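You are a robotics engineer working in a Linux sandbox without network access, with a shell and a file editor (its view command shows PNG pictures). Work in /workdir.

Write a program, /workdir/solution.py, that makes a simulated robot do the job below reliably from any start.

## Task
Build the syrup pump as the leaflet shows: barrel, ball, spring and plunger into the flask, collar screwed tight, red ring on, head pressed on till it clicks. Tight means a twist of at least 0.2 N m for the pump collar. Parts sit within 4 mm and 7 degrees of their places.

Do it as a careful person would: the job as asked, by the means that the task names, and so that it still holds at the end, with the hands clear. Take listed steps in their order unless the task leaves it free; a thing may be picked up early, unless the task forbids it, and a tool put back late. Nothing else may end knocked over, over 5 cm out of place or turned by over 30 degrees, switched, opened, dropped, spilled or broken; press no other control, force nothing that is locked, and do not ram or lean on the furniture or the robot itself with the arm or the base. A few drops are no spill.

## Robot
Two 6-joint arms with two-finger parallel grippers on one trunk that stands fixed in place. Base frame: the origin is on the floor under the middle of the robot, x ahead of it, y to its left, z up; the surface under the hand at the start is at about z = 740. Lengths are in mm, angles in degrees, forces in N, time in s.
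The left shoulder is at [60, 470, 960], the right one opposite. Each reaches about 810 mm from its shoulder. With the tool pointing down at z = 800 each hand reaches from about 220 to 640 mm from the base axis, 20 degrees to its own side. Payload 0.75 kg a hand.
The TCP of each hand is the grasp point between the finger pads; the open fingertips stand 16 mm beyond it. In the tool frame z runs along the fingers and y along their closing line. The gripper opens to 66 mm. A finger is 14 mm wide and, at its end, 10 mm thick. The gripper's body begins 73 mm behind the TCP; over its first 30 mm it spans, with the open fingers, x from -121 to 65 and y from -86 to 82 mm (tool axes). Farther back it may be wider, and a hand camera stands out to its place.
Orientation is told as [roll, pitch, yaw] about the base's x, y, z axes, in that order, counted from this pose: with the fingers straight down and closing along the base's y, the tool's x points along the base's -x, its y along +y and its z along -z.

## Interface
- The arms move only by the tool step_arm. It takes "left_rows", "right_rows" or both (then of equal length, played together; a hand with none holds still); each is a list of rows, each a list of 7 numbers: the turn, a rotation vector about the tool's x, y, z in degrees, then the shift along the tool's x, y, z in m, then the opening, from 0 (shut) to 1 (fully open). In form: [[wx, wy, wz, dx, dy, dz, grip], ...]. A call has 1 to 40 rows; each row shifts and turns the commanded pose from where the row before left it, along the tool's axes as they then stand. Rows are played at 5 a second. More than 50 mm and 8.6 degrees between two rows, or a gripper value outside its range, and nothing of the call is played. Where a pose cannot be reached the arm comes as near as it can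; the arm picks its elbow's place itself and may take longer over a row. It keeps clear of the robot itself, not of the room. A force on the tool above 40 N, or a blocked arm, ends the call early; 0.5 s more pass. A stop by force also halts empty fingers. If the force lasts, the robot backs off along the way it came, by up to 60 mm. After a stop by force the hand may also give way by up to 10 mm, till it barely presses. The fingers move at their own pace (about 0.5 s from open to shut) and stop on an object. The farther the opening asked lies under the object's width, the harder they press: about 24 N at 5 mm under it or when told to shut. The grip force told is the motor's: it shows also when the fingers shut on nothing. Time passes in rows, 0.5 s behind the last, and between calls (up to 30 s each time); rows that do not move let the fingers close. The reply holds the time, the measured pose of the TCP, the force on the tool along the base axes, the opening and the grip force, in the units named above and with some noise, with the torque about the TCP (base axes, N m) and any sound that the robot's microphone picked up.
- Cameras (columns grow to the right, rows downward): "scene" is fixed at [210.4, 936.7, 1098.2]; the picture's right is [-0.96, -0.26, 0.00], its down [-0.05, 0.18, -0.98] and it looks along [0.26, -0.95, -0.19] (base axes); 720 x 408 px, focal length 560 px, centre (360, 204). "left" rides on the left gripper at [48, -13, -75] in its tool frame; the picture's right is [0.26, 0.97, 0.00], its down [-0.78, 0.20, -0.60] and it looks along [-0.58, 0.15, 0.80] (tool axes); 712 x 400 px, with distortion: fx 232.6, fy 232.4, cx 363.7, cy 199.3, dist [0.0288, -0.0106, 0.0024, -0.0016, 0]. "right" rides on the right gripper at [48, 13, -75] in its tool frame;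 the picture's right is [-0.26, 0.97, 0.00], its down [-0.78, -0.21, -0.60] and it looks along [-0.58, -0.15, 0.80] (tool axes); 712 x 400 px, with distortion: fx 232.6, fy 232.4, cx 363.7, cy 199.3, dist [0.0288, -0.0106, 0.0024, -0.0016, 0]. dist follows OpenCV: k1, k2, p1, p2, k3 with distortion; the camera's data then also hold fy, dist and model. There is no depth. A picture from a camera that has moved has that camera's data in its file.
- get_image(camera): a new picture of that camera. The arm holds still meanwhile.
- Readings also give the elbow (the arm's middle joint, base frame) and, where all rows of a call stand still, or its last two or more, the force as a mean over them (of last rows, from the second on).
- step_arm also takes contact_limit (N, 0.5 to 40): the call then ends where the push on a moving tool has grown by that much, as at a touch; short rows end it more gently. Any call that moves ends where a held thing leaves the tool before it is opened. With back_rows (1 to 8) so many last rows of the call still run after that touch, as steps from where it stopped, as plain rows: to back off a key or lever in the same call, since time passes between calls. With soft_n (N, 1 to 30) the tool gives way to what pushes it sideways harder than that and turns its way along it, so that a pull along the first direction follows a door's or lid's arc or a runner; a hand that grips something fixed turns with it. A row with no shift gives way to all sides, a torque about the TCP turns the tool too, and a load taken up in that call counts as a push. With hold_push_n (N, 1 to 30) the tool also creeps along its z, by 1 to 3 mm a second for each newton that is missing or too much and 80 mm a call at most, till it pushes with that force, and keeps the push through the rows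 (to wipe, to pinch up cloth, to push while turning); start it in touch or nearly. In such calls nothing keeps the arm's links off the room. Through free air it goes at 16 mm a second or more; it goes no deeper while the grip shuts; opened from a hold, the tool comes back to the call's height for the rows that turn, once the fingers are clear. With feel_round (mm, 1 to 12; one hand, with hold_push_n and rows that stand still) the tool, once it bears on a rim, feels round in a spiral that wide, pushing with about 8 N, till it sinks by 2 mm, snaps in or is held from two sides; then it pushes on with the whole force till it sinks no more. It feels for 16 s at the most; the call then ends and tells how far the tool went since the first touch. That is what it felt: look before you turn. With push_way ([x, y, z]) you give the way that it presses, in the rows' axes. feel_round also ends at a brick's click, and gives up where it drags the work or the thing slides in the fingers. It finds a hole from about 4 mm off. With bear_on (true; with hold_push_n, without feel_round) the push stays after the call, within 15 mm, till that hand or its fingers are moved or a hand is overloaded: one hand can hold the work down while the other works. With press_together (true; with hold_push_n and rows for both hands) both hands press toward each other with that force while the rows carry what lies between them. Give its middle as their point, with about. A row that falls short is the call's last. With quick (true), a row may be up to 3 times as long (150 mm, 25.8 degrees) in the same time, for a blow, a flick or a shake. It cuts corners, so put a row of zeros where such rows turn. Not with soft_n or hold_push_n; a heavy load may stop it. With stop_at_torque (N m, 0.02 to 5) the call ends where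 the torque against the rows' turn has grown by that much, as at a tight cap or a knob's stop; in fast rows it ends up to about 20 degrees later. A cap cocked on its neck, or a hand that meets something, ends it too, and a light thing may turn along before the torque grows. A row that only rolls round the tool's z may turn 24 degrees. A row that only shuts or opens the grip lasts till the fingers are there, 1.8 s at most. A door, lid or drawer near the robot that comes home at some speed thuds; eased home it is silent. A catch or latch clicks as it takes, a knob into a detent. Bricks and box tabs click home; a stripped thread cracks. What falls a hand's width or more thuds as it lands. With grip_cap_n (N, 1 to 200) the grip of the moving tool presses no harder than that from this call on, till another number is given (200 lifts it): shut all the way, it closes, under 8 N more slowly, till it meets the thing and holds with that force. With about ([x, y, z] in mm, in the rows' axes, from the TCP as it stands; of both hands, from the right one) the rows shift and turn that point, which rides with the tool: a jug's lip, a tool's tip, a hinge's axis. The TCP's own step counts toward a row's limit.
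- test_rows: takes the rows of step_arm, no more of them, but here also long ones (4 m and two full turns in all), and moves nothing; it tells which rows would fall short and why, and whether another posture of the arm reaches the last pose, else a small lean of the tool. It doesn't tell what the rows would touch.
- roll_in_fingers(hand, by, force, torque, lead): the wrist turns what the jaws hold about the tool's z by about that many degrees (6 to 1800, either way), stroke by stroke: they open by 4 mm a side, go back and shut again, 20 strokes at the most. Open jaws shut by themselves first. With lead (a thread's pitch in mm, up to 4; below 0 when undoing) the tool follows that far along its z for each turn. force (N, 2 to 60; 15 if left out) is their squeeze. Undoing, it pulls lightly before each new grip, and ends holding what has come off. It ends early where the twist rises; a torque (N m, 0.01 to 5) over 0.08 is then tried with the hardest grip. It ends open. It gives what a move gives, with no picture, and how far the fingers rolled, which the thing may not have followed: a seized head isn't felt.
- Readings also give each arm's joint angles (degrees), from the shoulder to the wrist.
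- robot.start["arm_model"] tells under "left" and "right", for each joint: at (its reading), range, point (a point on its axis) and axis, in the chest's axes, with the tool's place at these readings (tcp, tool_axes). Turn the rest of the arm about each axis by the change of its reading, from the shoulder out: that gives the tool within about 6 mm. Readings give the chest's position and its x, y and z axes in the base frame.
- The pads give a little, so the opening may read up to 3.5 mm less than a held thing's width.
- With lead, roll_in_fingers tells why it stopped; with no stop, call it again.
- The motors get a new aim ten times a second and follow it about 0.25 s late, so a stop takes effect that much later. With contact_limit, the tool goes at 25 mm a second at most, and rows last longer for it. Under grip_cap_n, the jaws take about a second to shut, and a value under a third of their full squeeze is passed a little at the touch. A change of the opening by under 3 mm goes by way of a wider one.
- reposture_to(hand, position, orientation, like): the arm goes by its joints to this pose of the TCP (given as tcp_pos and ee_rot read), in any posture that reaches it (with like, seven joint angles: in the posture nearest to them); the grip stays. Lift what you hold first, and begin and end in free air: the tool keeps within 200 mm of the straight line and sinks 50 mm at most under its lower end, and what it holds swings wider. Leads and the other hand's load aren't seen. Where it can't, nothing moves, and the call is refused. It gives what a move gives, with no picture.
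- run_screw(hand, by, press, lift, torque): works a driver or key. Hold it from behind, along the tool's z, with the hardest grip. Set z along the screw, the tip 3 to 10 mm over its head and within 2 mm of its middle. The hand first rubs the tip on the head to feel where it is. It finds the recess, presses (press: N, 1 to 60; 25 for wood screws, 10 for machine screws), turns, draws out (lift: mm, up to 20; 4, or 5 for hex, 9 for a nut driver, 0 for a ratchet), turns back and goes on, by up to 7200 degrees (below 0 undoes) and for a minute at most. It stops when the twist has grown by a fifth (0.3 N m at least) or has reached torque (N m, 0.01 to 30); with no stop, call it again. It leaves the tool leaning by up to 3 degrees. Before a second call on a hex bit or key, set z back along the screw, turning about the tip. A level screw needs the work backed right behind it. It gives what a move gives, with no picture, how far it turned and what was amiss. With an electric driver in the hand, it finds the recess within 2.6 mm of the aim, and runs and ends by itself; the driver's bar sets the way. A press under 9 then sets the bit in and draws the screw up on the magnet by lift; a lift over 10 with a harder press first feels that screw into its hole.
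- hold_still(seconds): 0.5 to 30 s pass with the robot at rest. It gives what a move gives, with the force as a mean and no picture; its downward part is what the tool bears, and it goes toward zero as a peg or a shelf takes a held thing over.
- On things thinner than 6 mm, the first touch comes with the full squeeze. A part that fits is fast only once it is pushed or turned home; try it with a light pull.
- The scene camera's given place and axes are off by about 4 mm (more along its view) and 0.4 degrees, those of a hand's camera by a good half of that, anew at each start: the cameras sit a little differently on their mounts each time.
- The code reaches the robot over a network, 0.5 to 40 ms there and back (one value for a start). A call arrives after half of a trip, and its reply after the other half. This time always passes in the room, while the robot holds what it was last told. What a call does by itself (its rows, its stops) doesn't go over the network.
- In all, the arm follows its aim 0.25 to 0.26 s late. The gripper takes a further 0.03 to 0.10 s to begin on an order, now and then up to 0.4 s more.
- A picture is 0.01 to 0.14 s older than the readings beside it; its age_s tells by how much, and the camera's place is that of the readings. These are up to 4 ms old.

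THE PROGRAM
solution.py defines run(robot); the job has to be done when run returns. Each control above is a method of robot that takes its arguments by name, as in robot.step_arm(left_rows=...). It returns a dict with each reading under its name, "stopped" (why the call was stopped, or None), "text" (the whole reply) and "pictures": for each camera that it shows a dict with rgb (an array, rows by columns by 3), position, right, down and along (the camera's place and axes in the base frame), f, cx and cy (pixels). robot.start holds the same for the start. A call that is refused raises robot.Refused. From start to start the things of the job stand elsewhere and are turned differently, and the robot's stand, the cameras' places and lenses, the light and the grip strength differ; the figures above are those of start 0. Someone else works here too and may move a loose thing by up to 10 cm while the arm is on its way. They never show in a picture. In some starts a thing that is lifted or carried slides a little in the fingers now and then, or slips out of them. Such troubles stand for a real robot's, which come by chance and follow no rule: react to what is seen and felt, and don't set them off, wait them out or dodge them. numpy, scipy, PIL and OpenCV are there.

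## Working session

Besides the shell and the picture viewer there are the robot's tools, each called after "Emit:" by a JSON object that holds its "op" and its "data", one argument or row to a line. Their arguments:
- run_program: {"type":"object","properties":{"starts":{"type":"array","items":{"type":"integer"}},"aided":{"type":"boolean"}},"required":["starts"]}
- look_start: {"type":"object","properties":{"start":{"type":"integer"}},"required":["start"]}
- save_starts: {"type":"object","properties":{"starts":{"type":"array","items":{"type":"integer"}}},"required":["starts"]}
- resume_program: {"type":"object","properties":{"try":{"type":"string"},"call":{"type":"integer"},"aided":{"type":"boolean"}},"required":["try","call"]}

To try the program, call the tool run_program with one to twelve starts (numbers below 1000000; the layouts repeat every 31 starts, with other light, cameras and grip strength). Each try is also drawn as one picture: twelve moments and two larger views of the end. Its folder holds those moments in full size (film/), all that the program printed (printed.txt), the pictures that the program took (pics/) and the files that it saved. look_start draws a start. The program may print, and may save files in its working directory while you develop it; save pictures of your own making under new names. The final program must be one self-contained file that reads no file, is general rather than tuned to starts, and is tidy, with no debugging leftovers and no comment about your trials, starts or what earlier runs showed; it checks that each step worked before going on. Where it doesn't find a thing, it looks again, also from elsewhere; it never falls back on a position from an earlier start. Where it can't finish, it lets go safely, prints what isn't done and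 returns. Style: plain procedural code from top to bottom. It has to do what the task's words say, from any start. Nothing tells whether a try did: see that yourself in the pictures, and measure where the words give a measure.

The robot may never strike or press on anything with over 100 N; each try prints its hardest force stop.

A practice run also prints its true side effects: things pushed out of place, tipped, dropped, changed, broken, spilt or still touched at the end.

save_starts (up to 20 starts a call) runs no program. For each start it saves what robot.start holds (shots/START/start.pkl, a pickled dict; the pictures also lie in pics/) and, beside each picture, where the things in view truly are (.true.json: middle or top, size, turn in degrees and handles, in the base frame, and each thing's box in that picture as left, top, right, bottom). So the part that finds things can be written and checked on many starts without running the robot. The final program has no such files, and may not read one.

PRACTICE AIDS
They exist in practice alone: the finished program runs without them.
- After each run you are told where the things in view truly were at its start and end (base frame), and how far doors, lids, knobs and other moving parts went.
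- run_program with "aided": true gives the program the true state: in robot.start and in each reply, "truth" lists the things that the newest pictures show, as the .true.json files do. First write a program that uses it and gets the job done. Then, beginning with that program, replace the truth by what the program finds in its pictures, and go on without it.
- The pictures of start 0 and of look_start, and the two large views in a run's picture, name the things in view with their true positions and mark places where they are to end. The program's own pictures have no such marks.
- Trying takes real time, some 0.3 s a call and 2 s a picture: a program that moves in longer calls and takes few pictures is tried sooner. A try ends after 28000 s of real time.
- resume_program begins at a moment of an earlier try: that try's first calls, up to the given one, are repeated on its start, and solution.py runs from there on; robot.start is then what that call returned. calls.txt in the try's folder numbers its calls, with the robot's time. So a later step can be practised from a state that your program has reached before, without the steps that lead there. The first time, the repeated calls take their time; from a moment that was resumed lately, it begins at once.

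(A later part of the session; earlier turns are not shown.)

View /workdir/tmp/a.png

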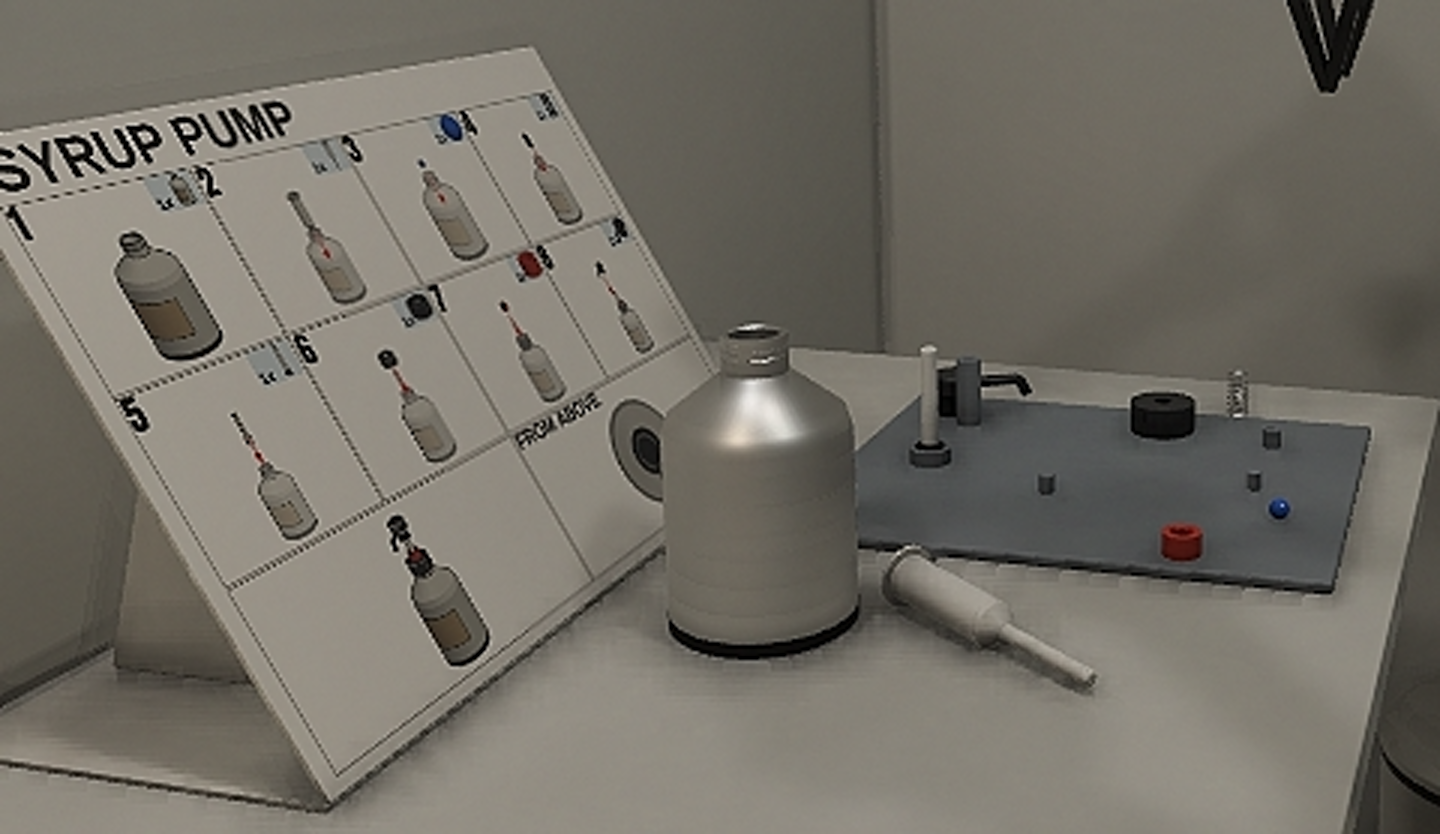

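View /workdir/tmp/sheet_scene_2.png

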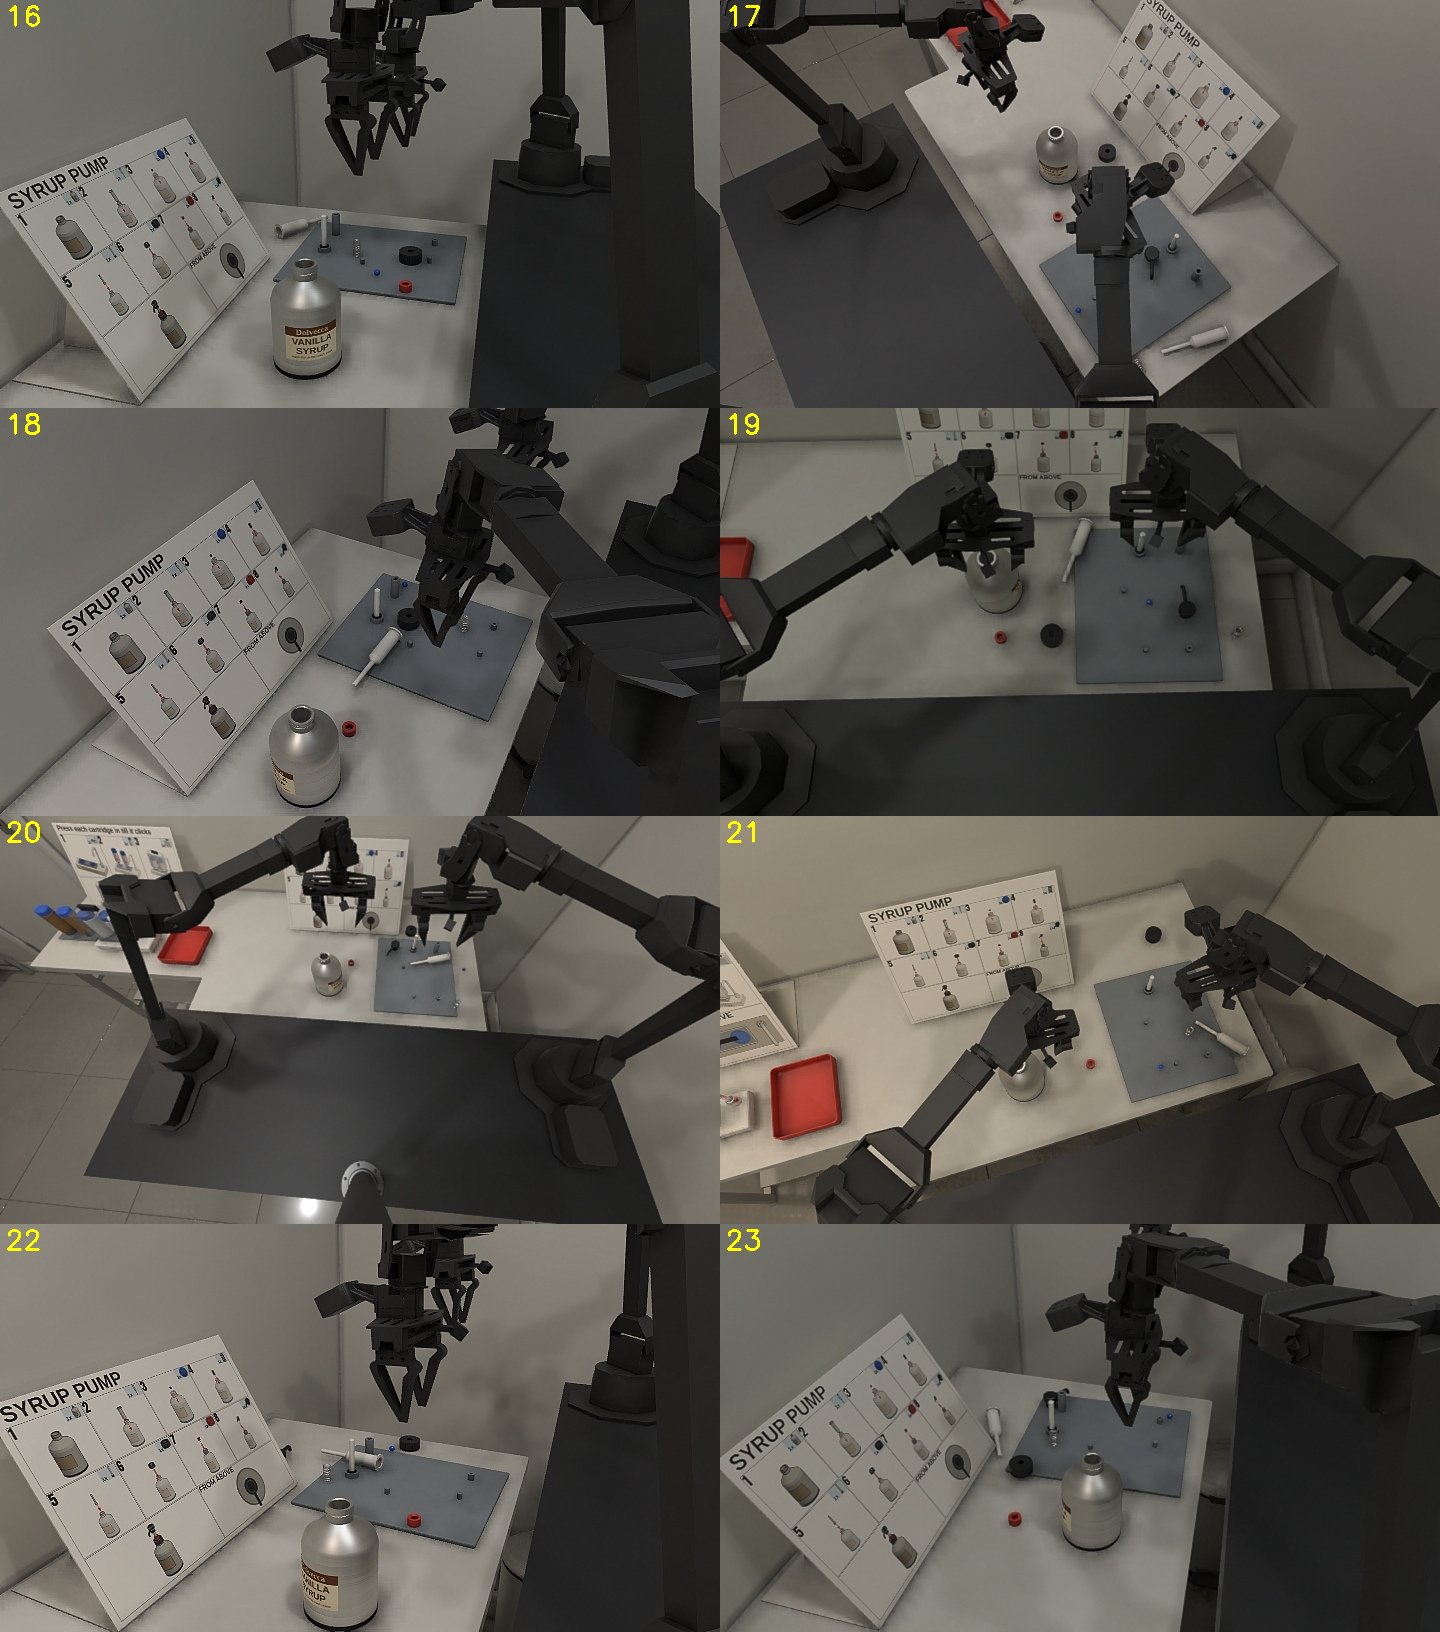

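```bash
cd /workdir && mkdir -p exp && cat > exp/base.py <<'E'
import numpy as np, cv2, pickle, time, os
from scipy.spatial.transform import Rotation as Rot
R0=np.diag([-1.,1,-1])
def rot_of(rpy): return Rot.from_euler('xyz',rpy,degrees=True).as_matrix()@R0
def rpy_of(R): return Rot.from_matrix(R@R0).as_euler('xyz',degrees=True)
LOG=[]
S={}
def rec(r,tag=''):
    S['r']=r
    d={k:v for k,v in r.items() if k not in('pictures','text')}
    d['tag']=tag
    d['cmd']={h:(S[h][0].copy(),S[h][1].copy()) for h in('left','right') if h in S}
    d['pics']={c:{k:v for k,v in p.items()} for c,p in (r.get('pictures') or {}).items()}
    LOG.append(d); return r
def init(robot):
    S['robot']=robot
    for h in('left','right'):
        S[h]=(np.array(robot.start[h+'_tcp_pos'],float),rot_of(robot.start[h+'_ee_rot']))
        S[h+'g']=1.0
    rec(robot.start,'start')
def rows_to(h,p,R,step=30,astep=7,g=None):
    p0,Ra=S[h]
    rv=Rot.from_matrix(Ra.T@R).as_rotvec(degrees=True)
    n=int(max(1,np.ceil(np.linalg.norm(p-p0)/step),np.ceil(np.linalg.norm(rv)/astep)))
    rows=[];Rk=Ra
    for k in range(n):
        d=Rk.T@(p-p0)/n/1000
        rows.append([*(rv/n),*d,S[h+'g'] if g is None else g])
        Rk=Rk@Rot.from_rotvec(rv/n,degrees=True).as_matrix()
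    return [[float(x) for x in r] for r in rows]
def move(h,p,R=None,step=30,astep=7,g=None,tag='',**kw):
    p=np.array(p,float)
    if R is None: R=S[h][1]
    if g is not None: S[h+'g']=g
    rows=rows_to(h,p,R,step,astep)
    S[h]=(p,R)
    for i in range(0,len(rows),40):
        r=S['robot'].step_arm(**{h+'_rows':rows[i:i+40]},**kw)
    return rec(r,tag)
def show(h,tag=''):
    r=S['r']
    e=Rot.from_matrix(rot_of(r[h+'_ee_rot'])@S[h][1].T).as_rotvec(degrees=True)
    print(tag,h,'t',r['time'],'cmd',S[h][0].round(1),'err',(np.array(r[h+'_tcp_pos'])-S[h][0]).round(1),e.round(1),'F',r[h+'_ft_force'],'T',r[h+'_torque'],'w',r[h+'_grip_width'],'q',r[h+'_joint angles'],r['stopped'])
def pic(c,tag=''):
    return rec(S['robot'].get_image(camera=c),tag)
def save():
    pickle.dump(LOG,open('log.pkl','wb'))
def truth(n,r=None):
    for d in LOG[::-1]:
        for t in d.get('truth') or []:
            if n in t['name']: return t
E
cat exp/base.py - > solution.py <<'E'
def run(robot):
    init(robot)
    print(os.getcwd(), os.listdir('.'), os.path.exists('/workdir/exp'))
    print(robot.start['truth'])
    t=time.time()
    r=move('left',[450,150,1000],rot_of([0,0,0])); show('left'); print(r['text']); print(r.keys(), list(r['pictures']), time.time()-t)
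    r=pic('left'); print(r['text'], time.time()-t); print(r['truth'])
    move('left',[560,110,960],rot_of([0,-10,0])); show('left'); pic('left')
    move('left',[620,60,960],rot_of([0,-20,0])); show('left'); pic('left')
    move('left',[630,30,880],rot_of([0,-20,0])); show('left'); pic('left')
    move('left',[450,150,1000],rot_of([0,0,0])); show('left')
    move('left',[454,215,830],rot_of([0,0,0])); show('left'); pic('left')
    move('left',[400,260,1000],rot_of([0,0,0])); show('left')
    for p in ([443,-111,800],[406,-182,800],[573,-118,830],[570,-10,850],[386,94,790]):
        move('right',[p[0],p[1],900],rot_of([0,0,0])); show('right')
        move('right',p,rot_of([0,0,0])); show('right'); pic('right')
        move('right',[p[0],p[1],900],rot_of([0,0,0])); show('right')
    print(time.time()-t)
    save()
E
```

```text
(no output)
```

Emit:
{"op": "run_program", "data": {
  "starts": [0],
  "aided": true
}}

```text
start 0: the program ran to its end; ended at 31 s after 32 calls; force stops 0; side effects: none; picture: runs/004_start0/film.png
truly, at the start (base frame, mm): syrup flask middle [575.0, 216.0, 815.0], turned -19.0 degrees; pump barrel middle [454.0, 215.0, 752.0], turned 60.0 degrees; valve ball middle [343.0, 29.0, 754.0], turned -52.0 degrees; pump spring middle [406.0, -182.0, 755.0], turned -76.0 degrees; pump plunger middle [570.0, -10.0, 785.0], turned -88.0 degrees; portion ring middle [386.0, 94.0, 754.0], turned 46.0 degrees; pump collar middle [443.0, -111.0, 758.0], turned -59.0 degrees; pump head middle [573.0, -118.0, 762.0], turned -59.0 degrees; pump parts board middle [466.0, -19.0, 766.0], turned -88.0 degrees
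truly, at the end (base frame, mm): syrup flask middle [575.0, 216.0, 815.0], turned -19.0 degrees; pump barrel middle [454.0, 215.0, 752.0], turned 60.0 degrees; valve ball middle [343.0, 29.0, 754.0], turned -52.0 degrees; pump spring middle [406.0, -182.0, 755.0], turned -76.0 degrees; pump plunger middle [570.0, -10.0, 785.0], turned -88.0 degrees; portion ring middle [386.0, 94.0, 754.0], turned 46.0 degrees; pump collar middle [458.0, -38.0, 758.0], turned -47.0 degrees; pump head middle [573.0, -118.0, 762.0], turned -59.0 degrees; pump parts board middle [466.0, -19.0, 766.0], turned -88.0 degrees
4, 37.4, 0.0, 64.1, 0.3, 78.7, 43.3] None
 right t 14.3 cmd [ 443. -111.  800.] err [0.2 4.8 5.7] [ 0.6 -0.2  0. ] F [0.4, 0.6, 1.5] T [-0.03, -0.02, -0.06] w 66.0 q [43.4, 44.8, 0.0, 69.9, 0.4, 64.7, 43.1] None
 right t 15.7 cmd [ 443. -111.  900.] err [ -4.4   0.2 -12.5] [-0.7  1.3  0.1] F [0.2, 0.7, -2.2] T [-0.01, -0.08, -0.03] w 66.0 q [43.4, 39.0, 0.0, 64.3, 0.4, 78.2, 43.1] None
 right t 16.8 cmd [ 406. -182.  900.] err [-1.2  1.8 -5.2] [-0.1  0.7  0. ] F [4.1, 4.3, -0.5] T [-0.05, -0.02, -0.07] w 66.0 q [39.9, 23.8, 0.0, 88.9, 0.4, 67.9, 39.7] None
 right t 18.1 cmd [ 406. -182.  800.] err [0.6 3.7 5.5] [ 0.7 -0.3 -0.1] F [0.3, 0.9, 1.6] T [-0.04, 0.0, -0.05] w 66.0 q [39.9, 31.9, 0.0, 94.4, 0.5, 53.0, 39.6] None
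 right t 19.5 cmd [ 406. -182.  900.] err [-4.2 -0.6 -9.9] [-0.4  1.2  0. ] F [0.3, 0.4, -2.4] T [0.0, -0.05, -0.04] w 66.0 q [39.9, 23.9, 0.0, 89.8, 0.5, 67.5, 39.6] None
 right t 21.1 cmd [ 573. -118.  900.] err [-34.2 -10.   -0.9] [ 0.3  0.5 -0.1] F [-4.5, -1.8, 1.5] T [-0.02, -0.02, -0.05] w 66.0 q [35.4, 63.4, 0.0, 15.4, 0.6, 101.4, 35.5] None
 right t 22.2 cmd [ 573. -118.  830.] err [-36.2 -11.1  -3.3] [ 0.   0.9 -0.1] F [-0.2, 0.4, 0.0] T [-0.07, 0.05, -0.09] w 66.0 q [35.4, 60.4, 0.0, 35.4, 0.5, 85.0, 35.4] None
 right t 23.5 cmd [ 573. -118.  900.] err [-34.9 -10.8  -6.1] [0.  0.8 0. ] F [-4.1, -1.7, -0.7] T [0.07, -0.05, -0.03] w 66.0 q [35.4, 62.7, 0.0, 18.0, 0.6, 100.1, 35.4] None
 right t 24.2 cmd [570. -10. 900.] err [ -31.3 -118.     0.2] [ 0.3  0.5 -0. ] F [-3.7, -3.4, 0.4] T [0.01, -0.08, 0.02] w 66.0 q [35.4, 63.3, 0.0, 15.5, 0.6, 101.5, 35.4] None
 right t 25.1 cmd [570. -10. 850.] err [ -33.1 -118.9  -10.4] [-0.3  1.3 -0.1] F [7.6, 4.6, -1.0] T [-0.05, 0.02, 0.02] w 66.0 q [35.4, 60.9, 0.0, 31.8, 0.5, 88.6, 35.4] None
 right t 26.1 cmd [570. -10. 900.] err [ -30.2 -117.3    3. ] [0.6 0.  0. ] F [-3.1, -2.7, 1.0] T [-0.02, -0.03, 0.03] w 66.0 q [35.4, 63.3, 0.0, 15.0, 0.6, 101.4, 35.4] None
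 right t 28.3 cmd [386.  94. 900.] err [ -31.4 -116.3  -10. ] [-0.6  0.7  0.4] F [5.9, 7.4, -0.2] T [0.0, 0.06, 0.06] w 66.0 q [56.5, 41.8, 0.0, 58.7, 0.3, 80.5, 56.0] None
 right t 29.6 cmd [386.  94. 790.] err [ -29.2 -114.     5.9] [ 0.6 -0.2  0.3] F [0.7, 0.3, 1.1] T [-0.03, 0.06, 0.06] w 66.0 q [56.5, 48.0, 0.0, 65.9, 0.3, 65.6, 56.1] None
 right t 31.0 cmd [386.  94. 900.] err [ -33.7 -120.9  -14.3] [-1.1  1.   0.3] F [0.9, 0.5, -2.3] T [0.04, 0.02, 0.06] w 66.0 q [56.5, 41.2, 0.0, 60.5, 0.2, 79.7, 56.1] None
46.15433955192566
```

```bash
cd /workdir && ls -la runs/004_start0 runs/004_start0/pics | head -70; cut -c1-260 runs/004_start0/printed.txt | head -75; head -5 runs/004_start0/calls.txt | cut -c1-200
```

```text
runs/004_start0:
total 11912
drwxr-xr-x 4 agent agent     4096 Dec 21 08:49 .
drwxr-xr-x 4 agent agent     4096 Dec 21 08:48 ..
-rw-r--r-- 1 agent agent      598 Jan  1  1970 calls.txt
drwxr-xr-x 2 agent agent     4096 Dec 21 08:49 film
-rw-r--r-- 1 agent agent   937953 Jan  1  1970 film.png
-rw-r--r-- 1 agent agent 11223837 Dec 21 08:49 log.pkl
drwxr-xr-x 2 agent agent     4096 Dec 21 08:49 pics
-rw-r--r-- 1 agent agent     7817 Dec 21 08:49 printed.txt
-rw-r--r-- 1 agent agent     3251 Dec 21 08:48 solution.py

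runs/004_start0/pics:
total 4120
drwxr-xr-x 2 agent agent   4096 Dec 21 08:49 .
drwxr-xr-x 4 agent agent   4096 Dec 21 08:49 ..
-rw-r--r-- 1 agent agent    275 Jan  1  1970 000_left.json
-rw-r--r-- 1 agent agent 323649 Jan  1  1970 000_left.png
-rw-r--r-- 1 agent agent    277 Jan  1  1970 000_right.json
-rw-r--r-- 1 agent agent 320093 Jan  1  1970 000_right.png
-rw-r--r-- 1 agent agent    194 Jan  1  1970 000_scene.json
-rw-r--r-- 1 agent agent 355904 Jan  1  1970 000_scene.png
-rw-r--r-- 1 agent agent    274 Jan  1  1970 002_left.json
-rw-r--r-- 1 agent agent 323703 Jan  1  1970 002_left.png
-rw-r--r-- 1 agent agent    274 Jan  1  1970 004_left.json
-rw-r--r-- 1 agent agent 323206 Jan  1  1970 004_left.png
-rw-r--r-- 1 agent agent    274 Jan  1  1970 006_left.json
-rw-r--r-- 1 agent agent 328294 Jan  1  1970 006_left.png
-rw-r--r-- 1 agent agent    274 Jan  1  1970 009_left.json
-rw-r--r-- 1 agent agent 323434 Jan  1  1970 009_left.png
-rw-r--r-- 1 agent agent    274 Jan  1  1970 012_left.json
-rw-r--r-- 1 agent agent 308922 Jan  1  1970 012_left.png
-rw-r--r-- 1 agent agent    275 Jan  1  1970 017_right.json
-rw-r--r-- 1 agent agent 306963 Jan  1  1970 017_right.png
-rw-r--r-- 1 agent agent    276 Jan  1  1970 022_right.json
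-rw-r--r-- 1 agent agent 303824 Jan  1  1970 022_right.png
-rw-r--r-- 1 agent agent    276 Jan  1  1970 027_right.json
-rw-r--r-- 1 agent agent 301899 Jan  1  1970 027_right.png
-rw-r--r-- 1 agent agent    276 Jan  1  1970 031_right.json
-rw-r--r-- 1 agent agent 300856 Jan  1  1970 031_right.png
-rw-r--r-- 1 agent agent    273 Jan  1  1970 036_right.json
-rw-r--r-- 1 agent agent 307379 Jan  1  1970 036_right.png
/workdir/runs/004_start0 ['.link', 'solution.py', 'printed.txt', 'pics'] True
[{'name': 'syrup flask', 'centre': [575.0, 216.0, 815.0], 'size': [95.0, 95.0, 150.0], 'yaw': -19.0, 'tilt': 0, 'foot_top_z': [740.0, 890.0]}, {'name': 'pump barrel', 'centre': [454.0, 215.0, 752.0], 'size': [32.0, 32.0, 138.0], 'yaw': 60.0, 'tilt': 86, 'foot_
 left t 1.8 cmd [ 450.  150. 1000.] err [-3.4 -0.7 -0.3] [0.2 0.3 0.3] F [-6.3, 3.7, -3.3] T [0.0, -0.07, 0.08] w 66.0 q [39.6, 30.6, 0.0, 57.2, 0.1, 92.7, 39.9] None
time: 1.8
left_tcp_pos: [446.6, 149.3, 999.7]
left_ee_rot: [0.2, 0.3, 0.3]
left_ft_force: [-6.3, 3.7, -3.3]
left_torque: [0.0, -0.07, 0.08]
left_grip_width: 66.0
left_gripper_force: 0.0
left_joint angles: [39.6, 30.6, 0.0, 57.2, 0.1, 92.7, 39.9]
left_elbow: [216.7, 339.9, 1188.6]
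right_tcp_pos: [335.5, -105.1, 1001.4]
right_ee_rot: [-0.9, 0.8, 0.3]
right_ft_force: [0.9, 0.2, -1.5]
right_torque: [-0.01, -0.04, 0.0]
right_grip_width: 66.0
right_gripper_force: 0.1
right_joint angles: [52.9, 20.8, 0.0, 72.7, 0.2, 87.8, 52.5]
right_elbow: [157.9, -339.7, 1218.1]
left joints allow a turn about the tool's z of: [210.0, -130.0]
chest position: [-0.0, 0.0, 959.9]
chest axes: [[1.0, 0.0, 0.0], [0.0, 1.0, 0.0], [0.0, 0.0, 1.0]]
dict_keys(['stopped', 'text', 'time', 'left_tcp_pos', 'left_ee_rot', 'left_ft_force', 'left_torque', 'left_grip_width', 'left_gripper_force', 'left_joint angles', 'left_elbow', 'right_tcp_pos', 'right_ee_rot', 'right_ft_force', 'right_torque', 'right_grip_widt
taken 3.33050274848938
[{'name': 'syrup flask', 'centre': [575.0, 216.0, 815.0], 'size': [95.0, 95.0, 150.0], 'yaw': -19.0, 'tilt': 0, 'foot_top_z': [740.0, 890.0]}, {'name': 'pump barrel', 'centre': [454.0, 215.0, 752.0], 'size': [32.0, 32.0, 138.0], 'yaw': 60.0, 'tilt': 86, 'foot_
 left t 3.1 cmd [560. 110. 960.] err [-29.3   6.1  11.6] [-0.4  2.7  0. ] F [-3.2, 2.9, 0.2] T [0.0, 0.05, 0.02] w 66.0 q [38.4, 57.2, 0.0, 13.9, -4.3, 103.0, 37.2] None
 left t 3.9 cmd [620.  60. 960.] err [-87.4  56.7   8.7] [-0.  12.4  0.3] F [-1.2, 1.4, 0.7] T [-0.11, -0.02, 0.07] w 66.0 q [38.4, 58.2, 0.0, 12.5, -4.8, 103.3, 37.3] None
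 left t 5.1 cmd [630.  30. 880.] err [-100.6   59.6   14. ] [-0.2 12.  -0. ] F [0.6, -0.6, 1.8] T [0.01, 0.12, -0.09] w 66.0 q [40.7, 56.4, 0.0, 30.6, -5.0, 86.8, 40.6] None
 left t 7.5 cmd [ 450.  150. 1000.] err [-71.5  54.6  38. ] [ 0.  12.2 -0.1] F [5.4, -4.3, 2.0] T [-0.02, -0.13, 0.08] w 66.0 q [36.4, 17.7, 0.0, 71.3, 7.3, 100.9, 36.9] None
 left t 9.4 cmd [454. 215. 830.] err [-108.    53.6   49. ] [-0.7 11.5 -0.2] F [-0.1, -0.3, 2.2] T [0.02, 0.03, 0.06] w 66.0 q [31.4, 13.9, 0.0, 108.9, 7.1, 67.0, 27.9] None
 left t 11.3 cmd [ 400.  260. 1000.] err [-73.8  56.4  45.8] [-0.1 12.9 -0.1] F [0.1, 0.0, -2.5] T [-0.02, -0.06, 0.09] w 66.0 q [26.2, -2.3, 0.0, 96.5, 5.8, 97.4, 26.3] None
 right t 13.0 cmd [ 443. -111.  900.] err [-3.8  0.5  1.9] [0.  0.4 0. ] F [-5.7, -5.9, -0.4] T [-0.05, 0.05, -0.1] w 66.0 q [43.4, 37.4, 0.0, 64.1, 0.3, 78.7, 43.3] None
 right t 14.3 cmd [ 443. -111.  800.] err [0.2 4.8 5.7] [ 0.6 -0.2  0. ] F [0.4, 0.6, 1.5] T [-0.03, -0.02, -0.06] w 66.0 q [43.4, 44.8, 0.0, 69.9, 0.4, 64.7, 43.1] None
 right t 15.7 cmd [ 443. -111.  900.] err [ -4.4   0.2 -12.5] [-0.7  1.3  0.1] F [0.2, 0.7, -2.2] T [-0.01, -0.08, -0.03] w 66.0 q [43.4, 39.0, 0.0, 64.3, 0.4, 78.2, 43.1] None
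 right t 16.8 cmd [ 406. -182.  900.] err [-1.2  1.8 -5.2] [-0.1  0.7  0. ] F [4.1, 4.3, -0.5] T [-0.05, -0.02, -0.07] w 66.0 q [39.9, 23.8, 0.0, 88.9, 0.4, 67.9, 39.7] None
 right t 18.1 cmd [ 406. -182.  800.] err [0.6 3.7 5.5] [ 0.7 -0.3 -0.1] F [0.3, 0.9, 1.6] T [-0.04, 0.0, -0.05] w 66.0 q [39.9, 31.9, 0.0, 94.4, 0.5, 53.0, 39.6] None
 right t 19.5 cmd [ 406. -182.  900.] err [-4.2 -0.6 -9.9] [-0.4  1.2  0. ] F [0.3, 0.4, -2.4] T [0.0, -0.05, -0.04] w 66.0 q [39.9, 23.9, 0.0, 89.8, 0.5, 67.5, 39.6] None
 right t 21.1 cmd [ 573. -118.  900.] err [-34.2 -10.   -0.9] [ 0.3  0.5 -0.1] F [-4.5, -1.8, 1.5] T [-0.02, -0.02, -0.05] w 66.0 q [35.4, 63.4, 0.0, 15.4, 0.6, 101.4, 35.5] None
 right t 22.2 cmd [ 573. -118.  830.] err [-36.2 -11.1  -3.3] [ 0.   0.9 -0.1] F [-0.2, 0.4, 0.0] T [-0.07, 0.05, -0.09] w 66.0 q [35.4, 60.4, 0.0, 35.4, 0.5, 85.0, 35.4] None
 right t 23.5 cmd [ 573. -118.  900.] err [-34.9 -10.8  -6.1] [0.  0.8 0. ] F [-4.1, -1.7, -0.7] T [0.07, -0.05, -0.03] w 66.0 q [35.4, 62.7, 0.0, 18.0, 0.6, 100.1, 35.4] None
 right t 24.2 cmd [570. -10. 900.] err [ -31.3 -118.     0.2] [ 0.3  0.5 -0. ] F [-3.7, -3.4, 0.4] T [0.01, -0.08, 0.02] w 66.0 q [35.4, 63.3, 0.0, 15.5, 0.6, 101.5, 35.4] None
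 right t 25.1 cmd [570. -10. 850.] err [ -33.1 -118.9  -10.4] [-0.3  1.3 -0.1] F [7.6, 4.6, -1.0] T [-0.05, 0.02, 0.02] w 66.0 q [35.4, 60.9, 0.0, 31.8, 0.5, 88.6, 35.4] None
 right t 26.1 cmd [570. -10. 900.] err [ -30.2 -117.3    3. ] [0.6 0.  0. ] F [-3.1, -2.7, 1.0] T [-0.02, -0.03, 0.03] w 66.0 q [35.4, 63.3, 0.0, 15.0, 0.6, 101.4, 35.4] None
 right t 28.3 cmd [386.  94. 900.] err [ -31.4 -116.3  -10. ] [-0.6  0.7  0.4] F [5.9, 7.4, -0.2] T [0.0, 0.06, 0.06] w 66.0 q [56.5, 41.8, 0.0, 58.7, 0.3, 80.5, 56.0] None
 right t 29.6 cmd [386.  94. 790.] err [ -29.2 -114.     5.9] [ 0.6 -0.2  0.3] F [0.7, 0.3, 1.1] T [-0.03, 0.06, 0.06] w 66.0 q [56.5, 48.0, 0.0, 65.9, 0.3, 65.6, 56.1] None
 right t 31.0 cmd [386.  94. 900.] err [ -33.7 -120.9  -14.3] [-1.1  1.   0.3] F [0.9, 0.5, -2.3] T [0.04, 0.02, 0.06] w 66.0 q [56.5, 41.2, 0.0, 60.5, 0.2, 79.7, 56.1] None
46.15433955192566
1 1.8 s step_arm
2 1.8 s get_image
3 3.1 s step_arm
4 3.2 s get_image
5 3.9 s step_arm
```

```bash
cd /workdir && cat > mont.py <<'E'
import sys, cv2, numpy as np
# mont.py out cols scale [x0,y0,x1,y1|-] files...
out,cols,scale,crop=sys.argv[1],int(sys.argv[2]),float(sys.argv[3]),sys.argv[4]
ims=[]
for f in sys.argv[5:]:
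    im=cv2.imread(f)
    if crop!='-':
        x0,y0,x1,y1=map(int,crop.split(',')); im=im[y0:y1,x0:x1]
    else: im=im[:400,:712]
    im=np.clip(255*(im/255.)**0.7,0,255).astype(np.uint8)
    im=cv2.resize(im,None,fx=scale,fy=scale,interpolation=cv2.INTER_CUBIC if scale>1 else cv2.INTER_AREA)
    cv2.putText(im,f.split('/')[-1][:-4],(3,14),0,0.45,(0,255,255),1)
    ims.append(im)
while len(ims)%cols: ims.append(np.zeros_like(ims[0]))
cv2.imwrite(out,np.vstack([np.hstack(ims[k:k+cols]) for k in range(0,len(ims),cols)]))
E
P=runs/004_start0/pics; python3 mont.py tmp/a.png 2 1 - $P/002_left.png $P/009_left.png $P/017_right.png $P/022_right.png $P/027_right.png $P/036_right.png
```

```text
(no output)
```

View /workdir/tmp/a.png

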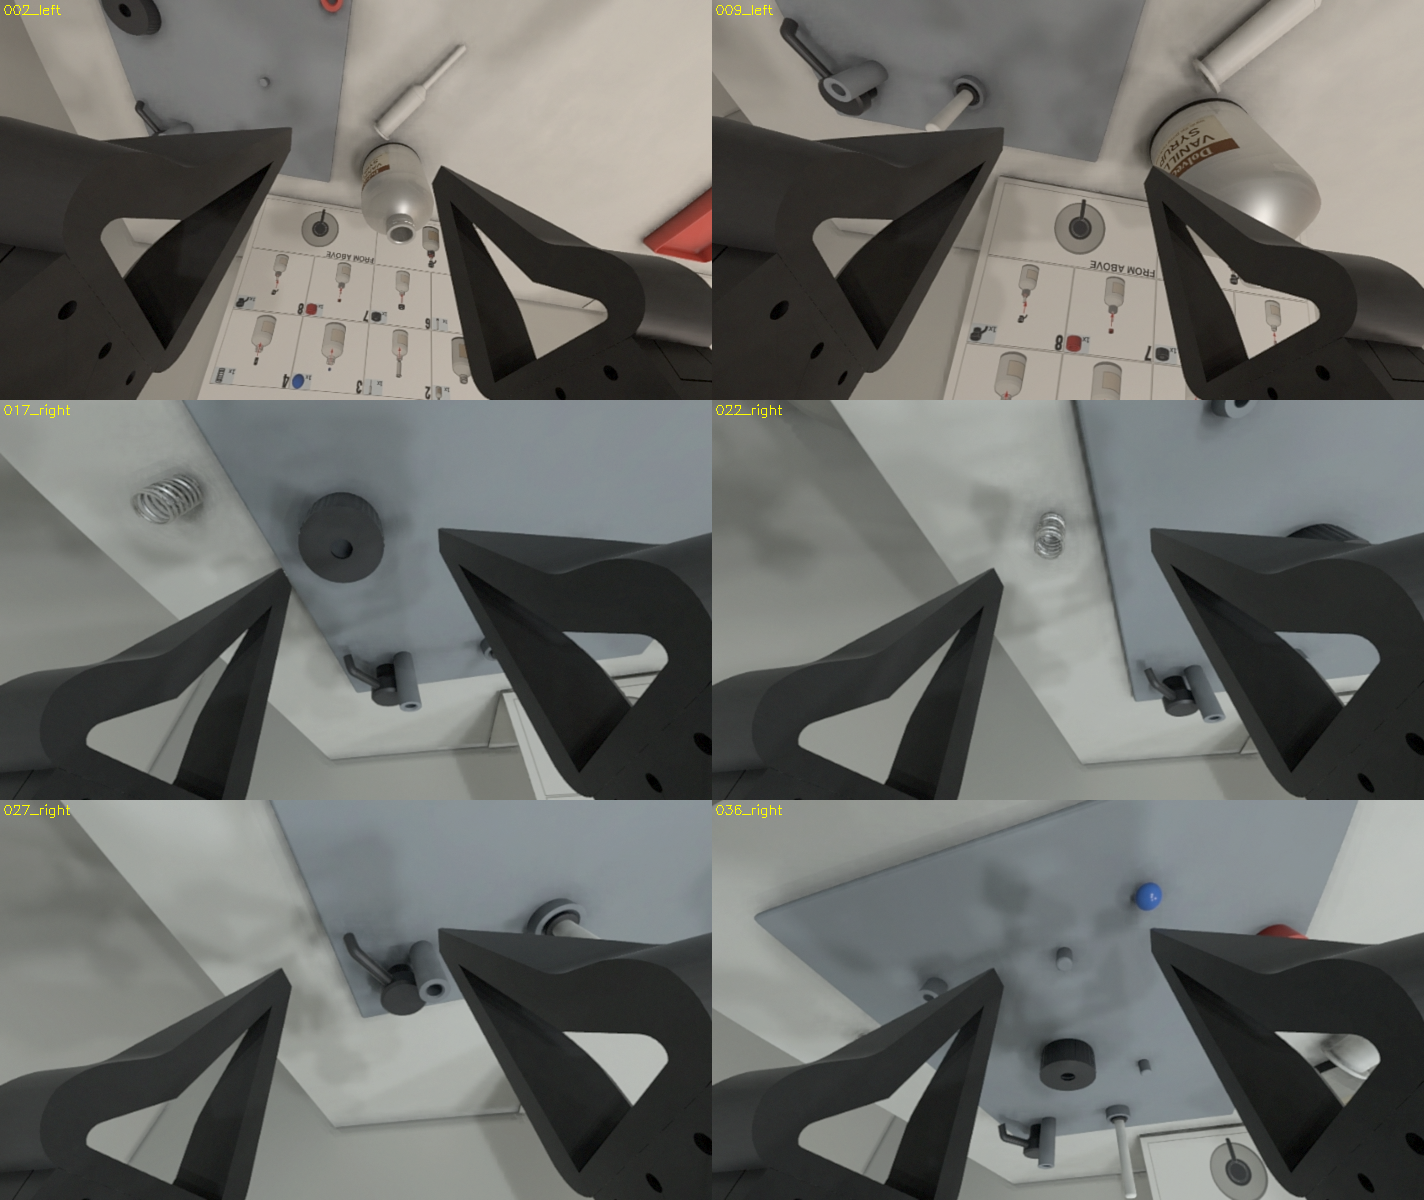

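```bash
cd /workdir && cat > exp/kin.py <<'E'
UP,FORE,TOOL=np.hypot(300,59.55),300.0,199.8
BEND=np.degrees(np.arctan2(59.55,300))
SIDE={'left':1,'right':-1}
def rx(a): c,s=np.cos(np.radians(a)),np.sin(np.radians(a)); return np.array([[1,0,0],[0,c,-s],[0,s,c]])
def ry(a): c,s=np.cos(np.radians(a)),np.sin(np.radians(a)); return np.array([[c,0,s],[0,1,0],[-s,0,c]])
def rz(a): c,s=np.cos(np.radians(a)),np.sin(np.radians(a)); return np.array([[c,-s,0],[s,c,0],[0,0,1]])
def fk(h,q,full=False):
    s=SIDE[h]; o=np.array([60,470.*s,960])
    A=rz(-s*q[0]); B=A@ry(q[1]); e=o+B@[59.55,0,300]
    C=B@ry(q[2]); w=e+C@[0,0,FORE]
    D=C@rz(-s*q[3]); E=D@ry(q[4]); R=E@rz(-s*q[5])
    p=w+R@[0,0,TOOL]
    if full: return p,R,[o,o,e,w,w,w],[-s*A[:,2],A[:,1],A[:,1],-s*C[:,2],D[:,1],-s*E[:,2]]
    return p,R
def ik(h,p,R,near=None):
    s=SIDE[h]; w=np.asarray(p)-R[:,2]*TOOL-[60,470.*s,960]
    r=np.hypot(w[0],w[1]); d=np.hypot(r,w[2])
    c=(d*d-UP*UP-FORE*FORE)/(2*UP*FORE)
    if abs(c)>1: return None
    g=np.degrees(np.arccos(c))
    q0=-s*np.degrees(np.arctan2(w[1],w[0]))
    q1=np.degrees(np.arctan2(r,w[2])-np.arctan2(FORE*np.sin(np.radians(g)),UP+FORE*c))-BEND
    q2=g+BEND
    M=(rz(-s*q0)@ry(q1+q2)).T@R
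    q4=np.degrees(np.arccos(np.clip(M[2,2],-1,1)))
    q3=-s*np.degrees(np.arctan2(M[1,2],M[0,2])); q5=-s*np.degrees(np.arctan2(M[2,1],-M[2,0]))
    q=np.array([q0,q1,q2,q3,q4,q5])
    if abs(q3)>90 if near is None else abs((q3-near[3]+180)%360-180)>90:
        q[3:]=[(q3+360)%360-180,-q4,(q5+360)%360-180]
    return q
def q6(r,h): return np.delete(np.array(r[h+'_joint angles']),2)
E
cat > tmp/t.py <<'E'
exec(open('exp/base.py').read()); exec(open('exp/kin.py').read())
np.set_printoptions(precision=2,suppress=True,linewidth=200)
L=pickle.load(open('runs/004_start0/log.pkl','rb'))
for d in L[::3]:
  for h in('left','right'):
    p,R=fk(h,q6(d,h))
    Rm=rot_of(d[h+'_ee_rot'])
    print(h,p-d[h+'_tcp_pos'],Rot.from_matrix(R@Rm.T).as_rotvec(degrees=True),ik(h,d[h+'_tcp_pos'],Rm)-q6(d,h))
for i in (0,1,2,3):
  s=pickle.load(open(f'shots/{i}/start.pkl','rb'))
  for h in('left','right'):
    c=s['pictures'][h]; R=rot_of(s[h+'_ee_rot'])
    print(h,R.T@(c['position']-s[h+'_tcp_pos']),R.T@c['right'],R.T@c['along'],c['f'],c['fy'],c['cx'],c['cy'],c['dist'])
    m=s['arm_model'][h]; P=np.array(m['point']); print(np.linalg.norm(np.diff(np.vstack([P,m['tcp']]),axis=0),axis=1))
E
python3 tmp/t.py
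```

```text
left [0.2  0.2  0.42] [0.01 0.03 0.01] [ 0.05 -0.02  0.11 -0.02 -0.11  0.04]
right [-0.17 -0.12 -0.16] [-0.03  0.09  0.09] [ 0.01 -0.02 -0.   -0.05 -0.06  0.11]
left [-0.34 -0.28 -0.19] [ 0.05  0.11 -0.09] [-0.03 -0.71  1.38 -0.02 -0.79  0.11]
right [-0.32  0.1  -0.16] [-0.01  0.15  0.08] [ 0.01 -0.05  0.05 -0.11 -0.09  0.1 ]Traceback (most recent call last):
  File "/workdir/tmp/t.py", line 6, in <module>
    p,R=fk(h,q6(d,h))
             ~~^^^^^
  File "<string>", line 31, in q6
KeyError: 'left_joint angles'
```

```bash
cd /workdir && sed -i 's/for d in L\[::3\]:/print(L[2].keys())\nfor d in [d for d in L if "left_tcp_pos" in d][::4]:/' tmp/t.py && python3 tmp/t.py
```

```text
dict_keys(['stopped', 'taken', 'truth', 'tag', 'cmd', 'pics'])
left [0.2  0.2  0.42] [0.01 0.03 0.01] [ 0.05 -0.02  0.11 -0.02 -0.11  0.04]
right [-0.17 -0.12 -0.16] [-0.03  0.09  0.09] [ 0.01 -0.02 -0.   -0.05 -0.06  0.11]
left [-0.18 -0.26  0.24] [-0.03  0.04 -0.1 ] [-0.01 -0.02  0.1  -0.06 -0.07  0.09]
right [-0.32  0.1  -0.16] [-0.01  0.05  0.08] [-0.03 -0.01 -0.02 -0.03 -0.01  0.06]
left [ 0.08  0.02 -0.42] [ 0.05  0.15 -0.01] [ 0.02 -0.12  0.04 -0.02 -0.08  0.02]
right [-0.05  0.46  0.65] [ 0.08 -0.05  0.04] [-0.03  0.04  0.06 -0.02 -0.    0.01]
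left [ 0.39 -0.08  0.12] [ 0.02 -0.02  0.07] [ 0.01 -0.06  0.1   0.01 -0.02 -0.06]
right [0.27 0.14 0.34] [0.06 0.02 0.1 ] [ 0.03  0.    0.07 -0.07 -0.06  0.17]
left [0.08 0.03 0.11] [-0.09  0.   -0.03] [ 0.06  0.01  0.01 -0.07  0.01  0.09]
right [-0.68  0.61 -0.51] [0.02 0.19 0.1 ] [-0.04 -0.35  0.6  -0.13 -0.39  0.03]
left [-0.12 -0.07 -0.39] [ 0.    0.1  -0.05] [-0.   -0.06 -0.03 -0.03 -0.02  0.05]
right [ 0.29 -0.3  -0.49] [-0.06  0.1   0.04] [ 0.06 -0.1   0.08 -0.05 -0.1   0.11]
left [ 48.16 -13.11 -74.91] [ 0.26  0.97 -0.  ] [-0.58  0.15  0.8 ] 232.6 232.4 363.7 199.3 [ 0.03 -0.01  0.   -0.    0.  ]
[ 48.     0.   305.87 200.02  99.99 104.72  95.02]
right [ 46.85  12.43 -75.06] [-0.26  0.97 -0.  ] [-0.58 -0.15  0.8 ] 232.6 232.4 363.7 199.3 [ 0.03 -0.01  0.   -0.    0.  ]
[ 48.1    0.   305.84 200.03  99.9  104.82  94.92]
left [ 48.19 -13.26 -74.78] [0.26 0.97 0.  ] [-0.58  0.15  0.8 ] 232.6 232.4 363.7 199.3 [ 0.03 -0.01  0.   -0.    0.  ]
[ 48.     0.   305.87 200.01  99.97 104.73  95.02]
right [ 46.8   12.23 -74.74] [-0.26  0.97 -0.  ] [-0.58 -0.15  0.8 ] 232.6 232.4 363.7 199.3 [ 0.03 -0.01  0.   -0.    0.  ]
[ 48.1    0.   305.82 200.01  99.99 104.72  95.02]
left [ 48.28 -13.14 -74.76] [0.26 0.97 0.  ] [-0.58  0.15  0.8 ] 232.6 232.4 363.7 199.3 [ 0.03 -0.01  0.   -0.    0.  ]
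[ 48.     0.   305.83 200.04  99.98 104.73  95.02]
right [ 46.84  12.14 -74.66] [-0.26  0.97  0.  ] [-0.58 -0.15  0.8 ] 232.6 232.4 363.7 199.3 [ 0.03 -0.01  0.   -0.    0.  ]
[ 48.1    0.   305.87 199.97  99.96 104.72  95.02]
left [ 47.92 -13.34 -74.83] [0.26 0.97 0.  ] [-0.58  0.15  0.8 ] 232.6 232.4 363.7 199.3 [ 0.03 -0.01  0.   -0.    0.  ]
[ 48.     0.   305.9  199.95 100.04 104.72  95.02]
right [ 46.54  12.83 -74.97] [-0.26  0.97  0.  ] [-0.58 -0.15  0.8 ] 232.6 232.4 363.7 199.3 [ 0.03 -0.01  0.   -0.    0.  ]
[ 48.1    0.   305.83 199.96 100.05 104.73  95.02]
```

```bash
cd /workdir && python3 - <<'E'
s=open('exp/base.py').read()
s=s.replace("    S['r']=r\n","    if 'left_tcp_pos' in r: S['r']=r\n")
open('exp/base.py','w').write(s)
E
cat exp/base.py exp/kin.py - > solution.py <<'E'
def ok(h,p,R):
    q=ik(h,p,R)
    return q is not None and q[2]>28 and q[1]<66 and -100<q[4]<120 and abs(q[5])<165 and abs(q[3])<80 and q[4]>20
def run(robot):
    init(robot)
    np.set_printoptions(precision=2,suppress=True,linewidth=200)
    rng=np.random.default_rng(1)
    b=np.array(truth('board')['centre'],float)
    for h in('left','right'):
        r=rec(robot.step_arm(**{h+'_rows':[[0,0,0,0,0,0,1]]*3}),'zero'); show(h,'zero')
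    for h in('left','right'):
        s=SIDE[h]
        p=np.array([330,s*380.,1020]);R=rot_of([0,0,0])
        r=rec(robot.reposture_to(hand=h,position=list(p),orientation=[0,0,0]),'repo'); S[h]=(p,R); show(h,'repo')
    for h in('left','right'):
        s=SIDE[h]
        move(h,S[h][0],g=0.0)
        n=0
        while n<24:
            p=np.array([rng.uniform(300,560),s*rng.uniform(-120,260),rng.uniform(860,1050)])
            if np.hypot(*(p[:2]-truth('flask')['centre'][:2]))<200 and p[2]<980: continue
            R=rot_of([rng.uniform(-35,35),rng.uniform(-45,15),rng.uniform(-80,80)])
            if not ok(h,p,R): continue
            c=p+R@[48,-13*s,-75]; al=R@[-.58,.15*s,.8]; dn=R@[-.78,.2*s,-.6]
            d=(b-c)/np.linalg.norm(b-c)
            if d@al<0.85 or not -0.45<d@dn<-0.15: continue
            pm=(p+S[h][0])/2; pm[2]=max(pm[2],980)
            good=all(ok(h,a+(bb-a)*t,Rm) for a,bb in((S[h][0],pm),(pm,p)) for t in(.25,.5,.75,1) for Rm in(R,S[h][1]))
            if not good: continue
            move(h,pm,tag='via');move(h,p,R,tag='pose'); show(h); pic(h,'cal'); n+=1
        # small joint steps
        p=np.array([400,s*60.,960]);R=rot_of([0,0,-s*30])
        move(h,[p[0],p[1],1000],R);move(h,p,R);pic(h,'step')
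        q=ik(h,p,R)
        for j in range(6):
            for dq in [0.5,1,1.5,2,2.5,3,2.5,2,1.5,1,.5,0,-.5,-1,-1.5,-2,-2.5,-3,-2,-1,0]:
                qq=q.copy();qq[j]+=dq
                move(h,*fk(h,qq),tag=f'j{j}')
                if dq in(3,-3,0) and h=='left': pic(h,f'j{j}')
        move(h,[330,s*380.,1020],rot_of([0,0,0]))
    save()
E
```

```text
(no output)
```

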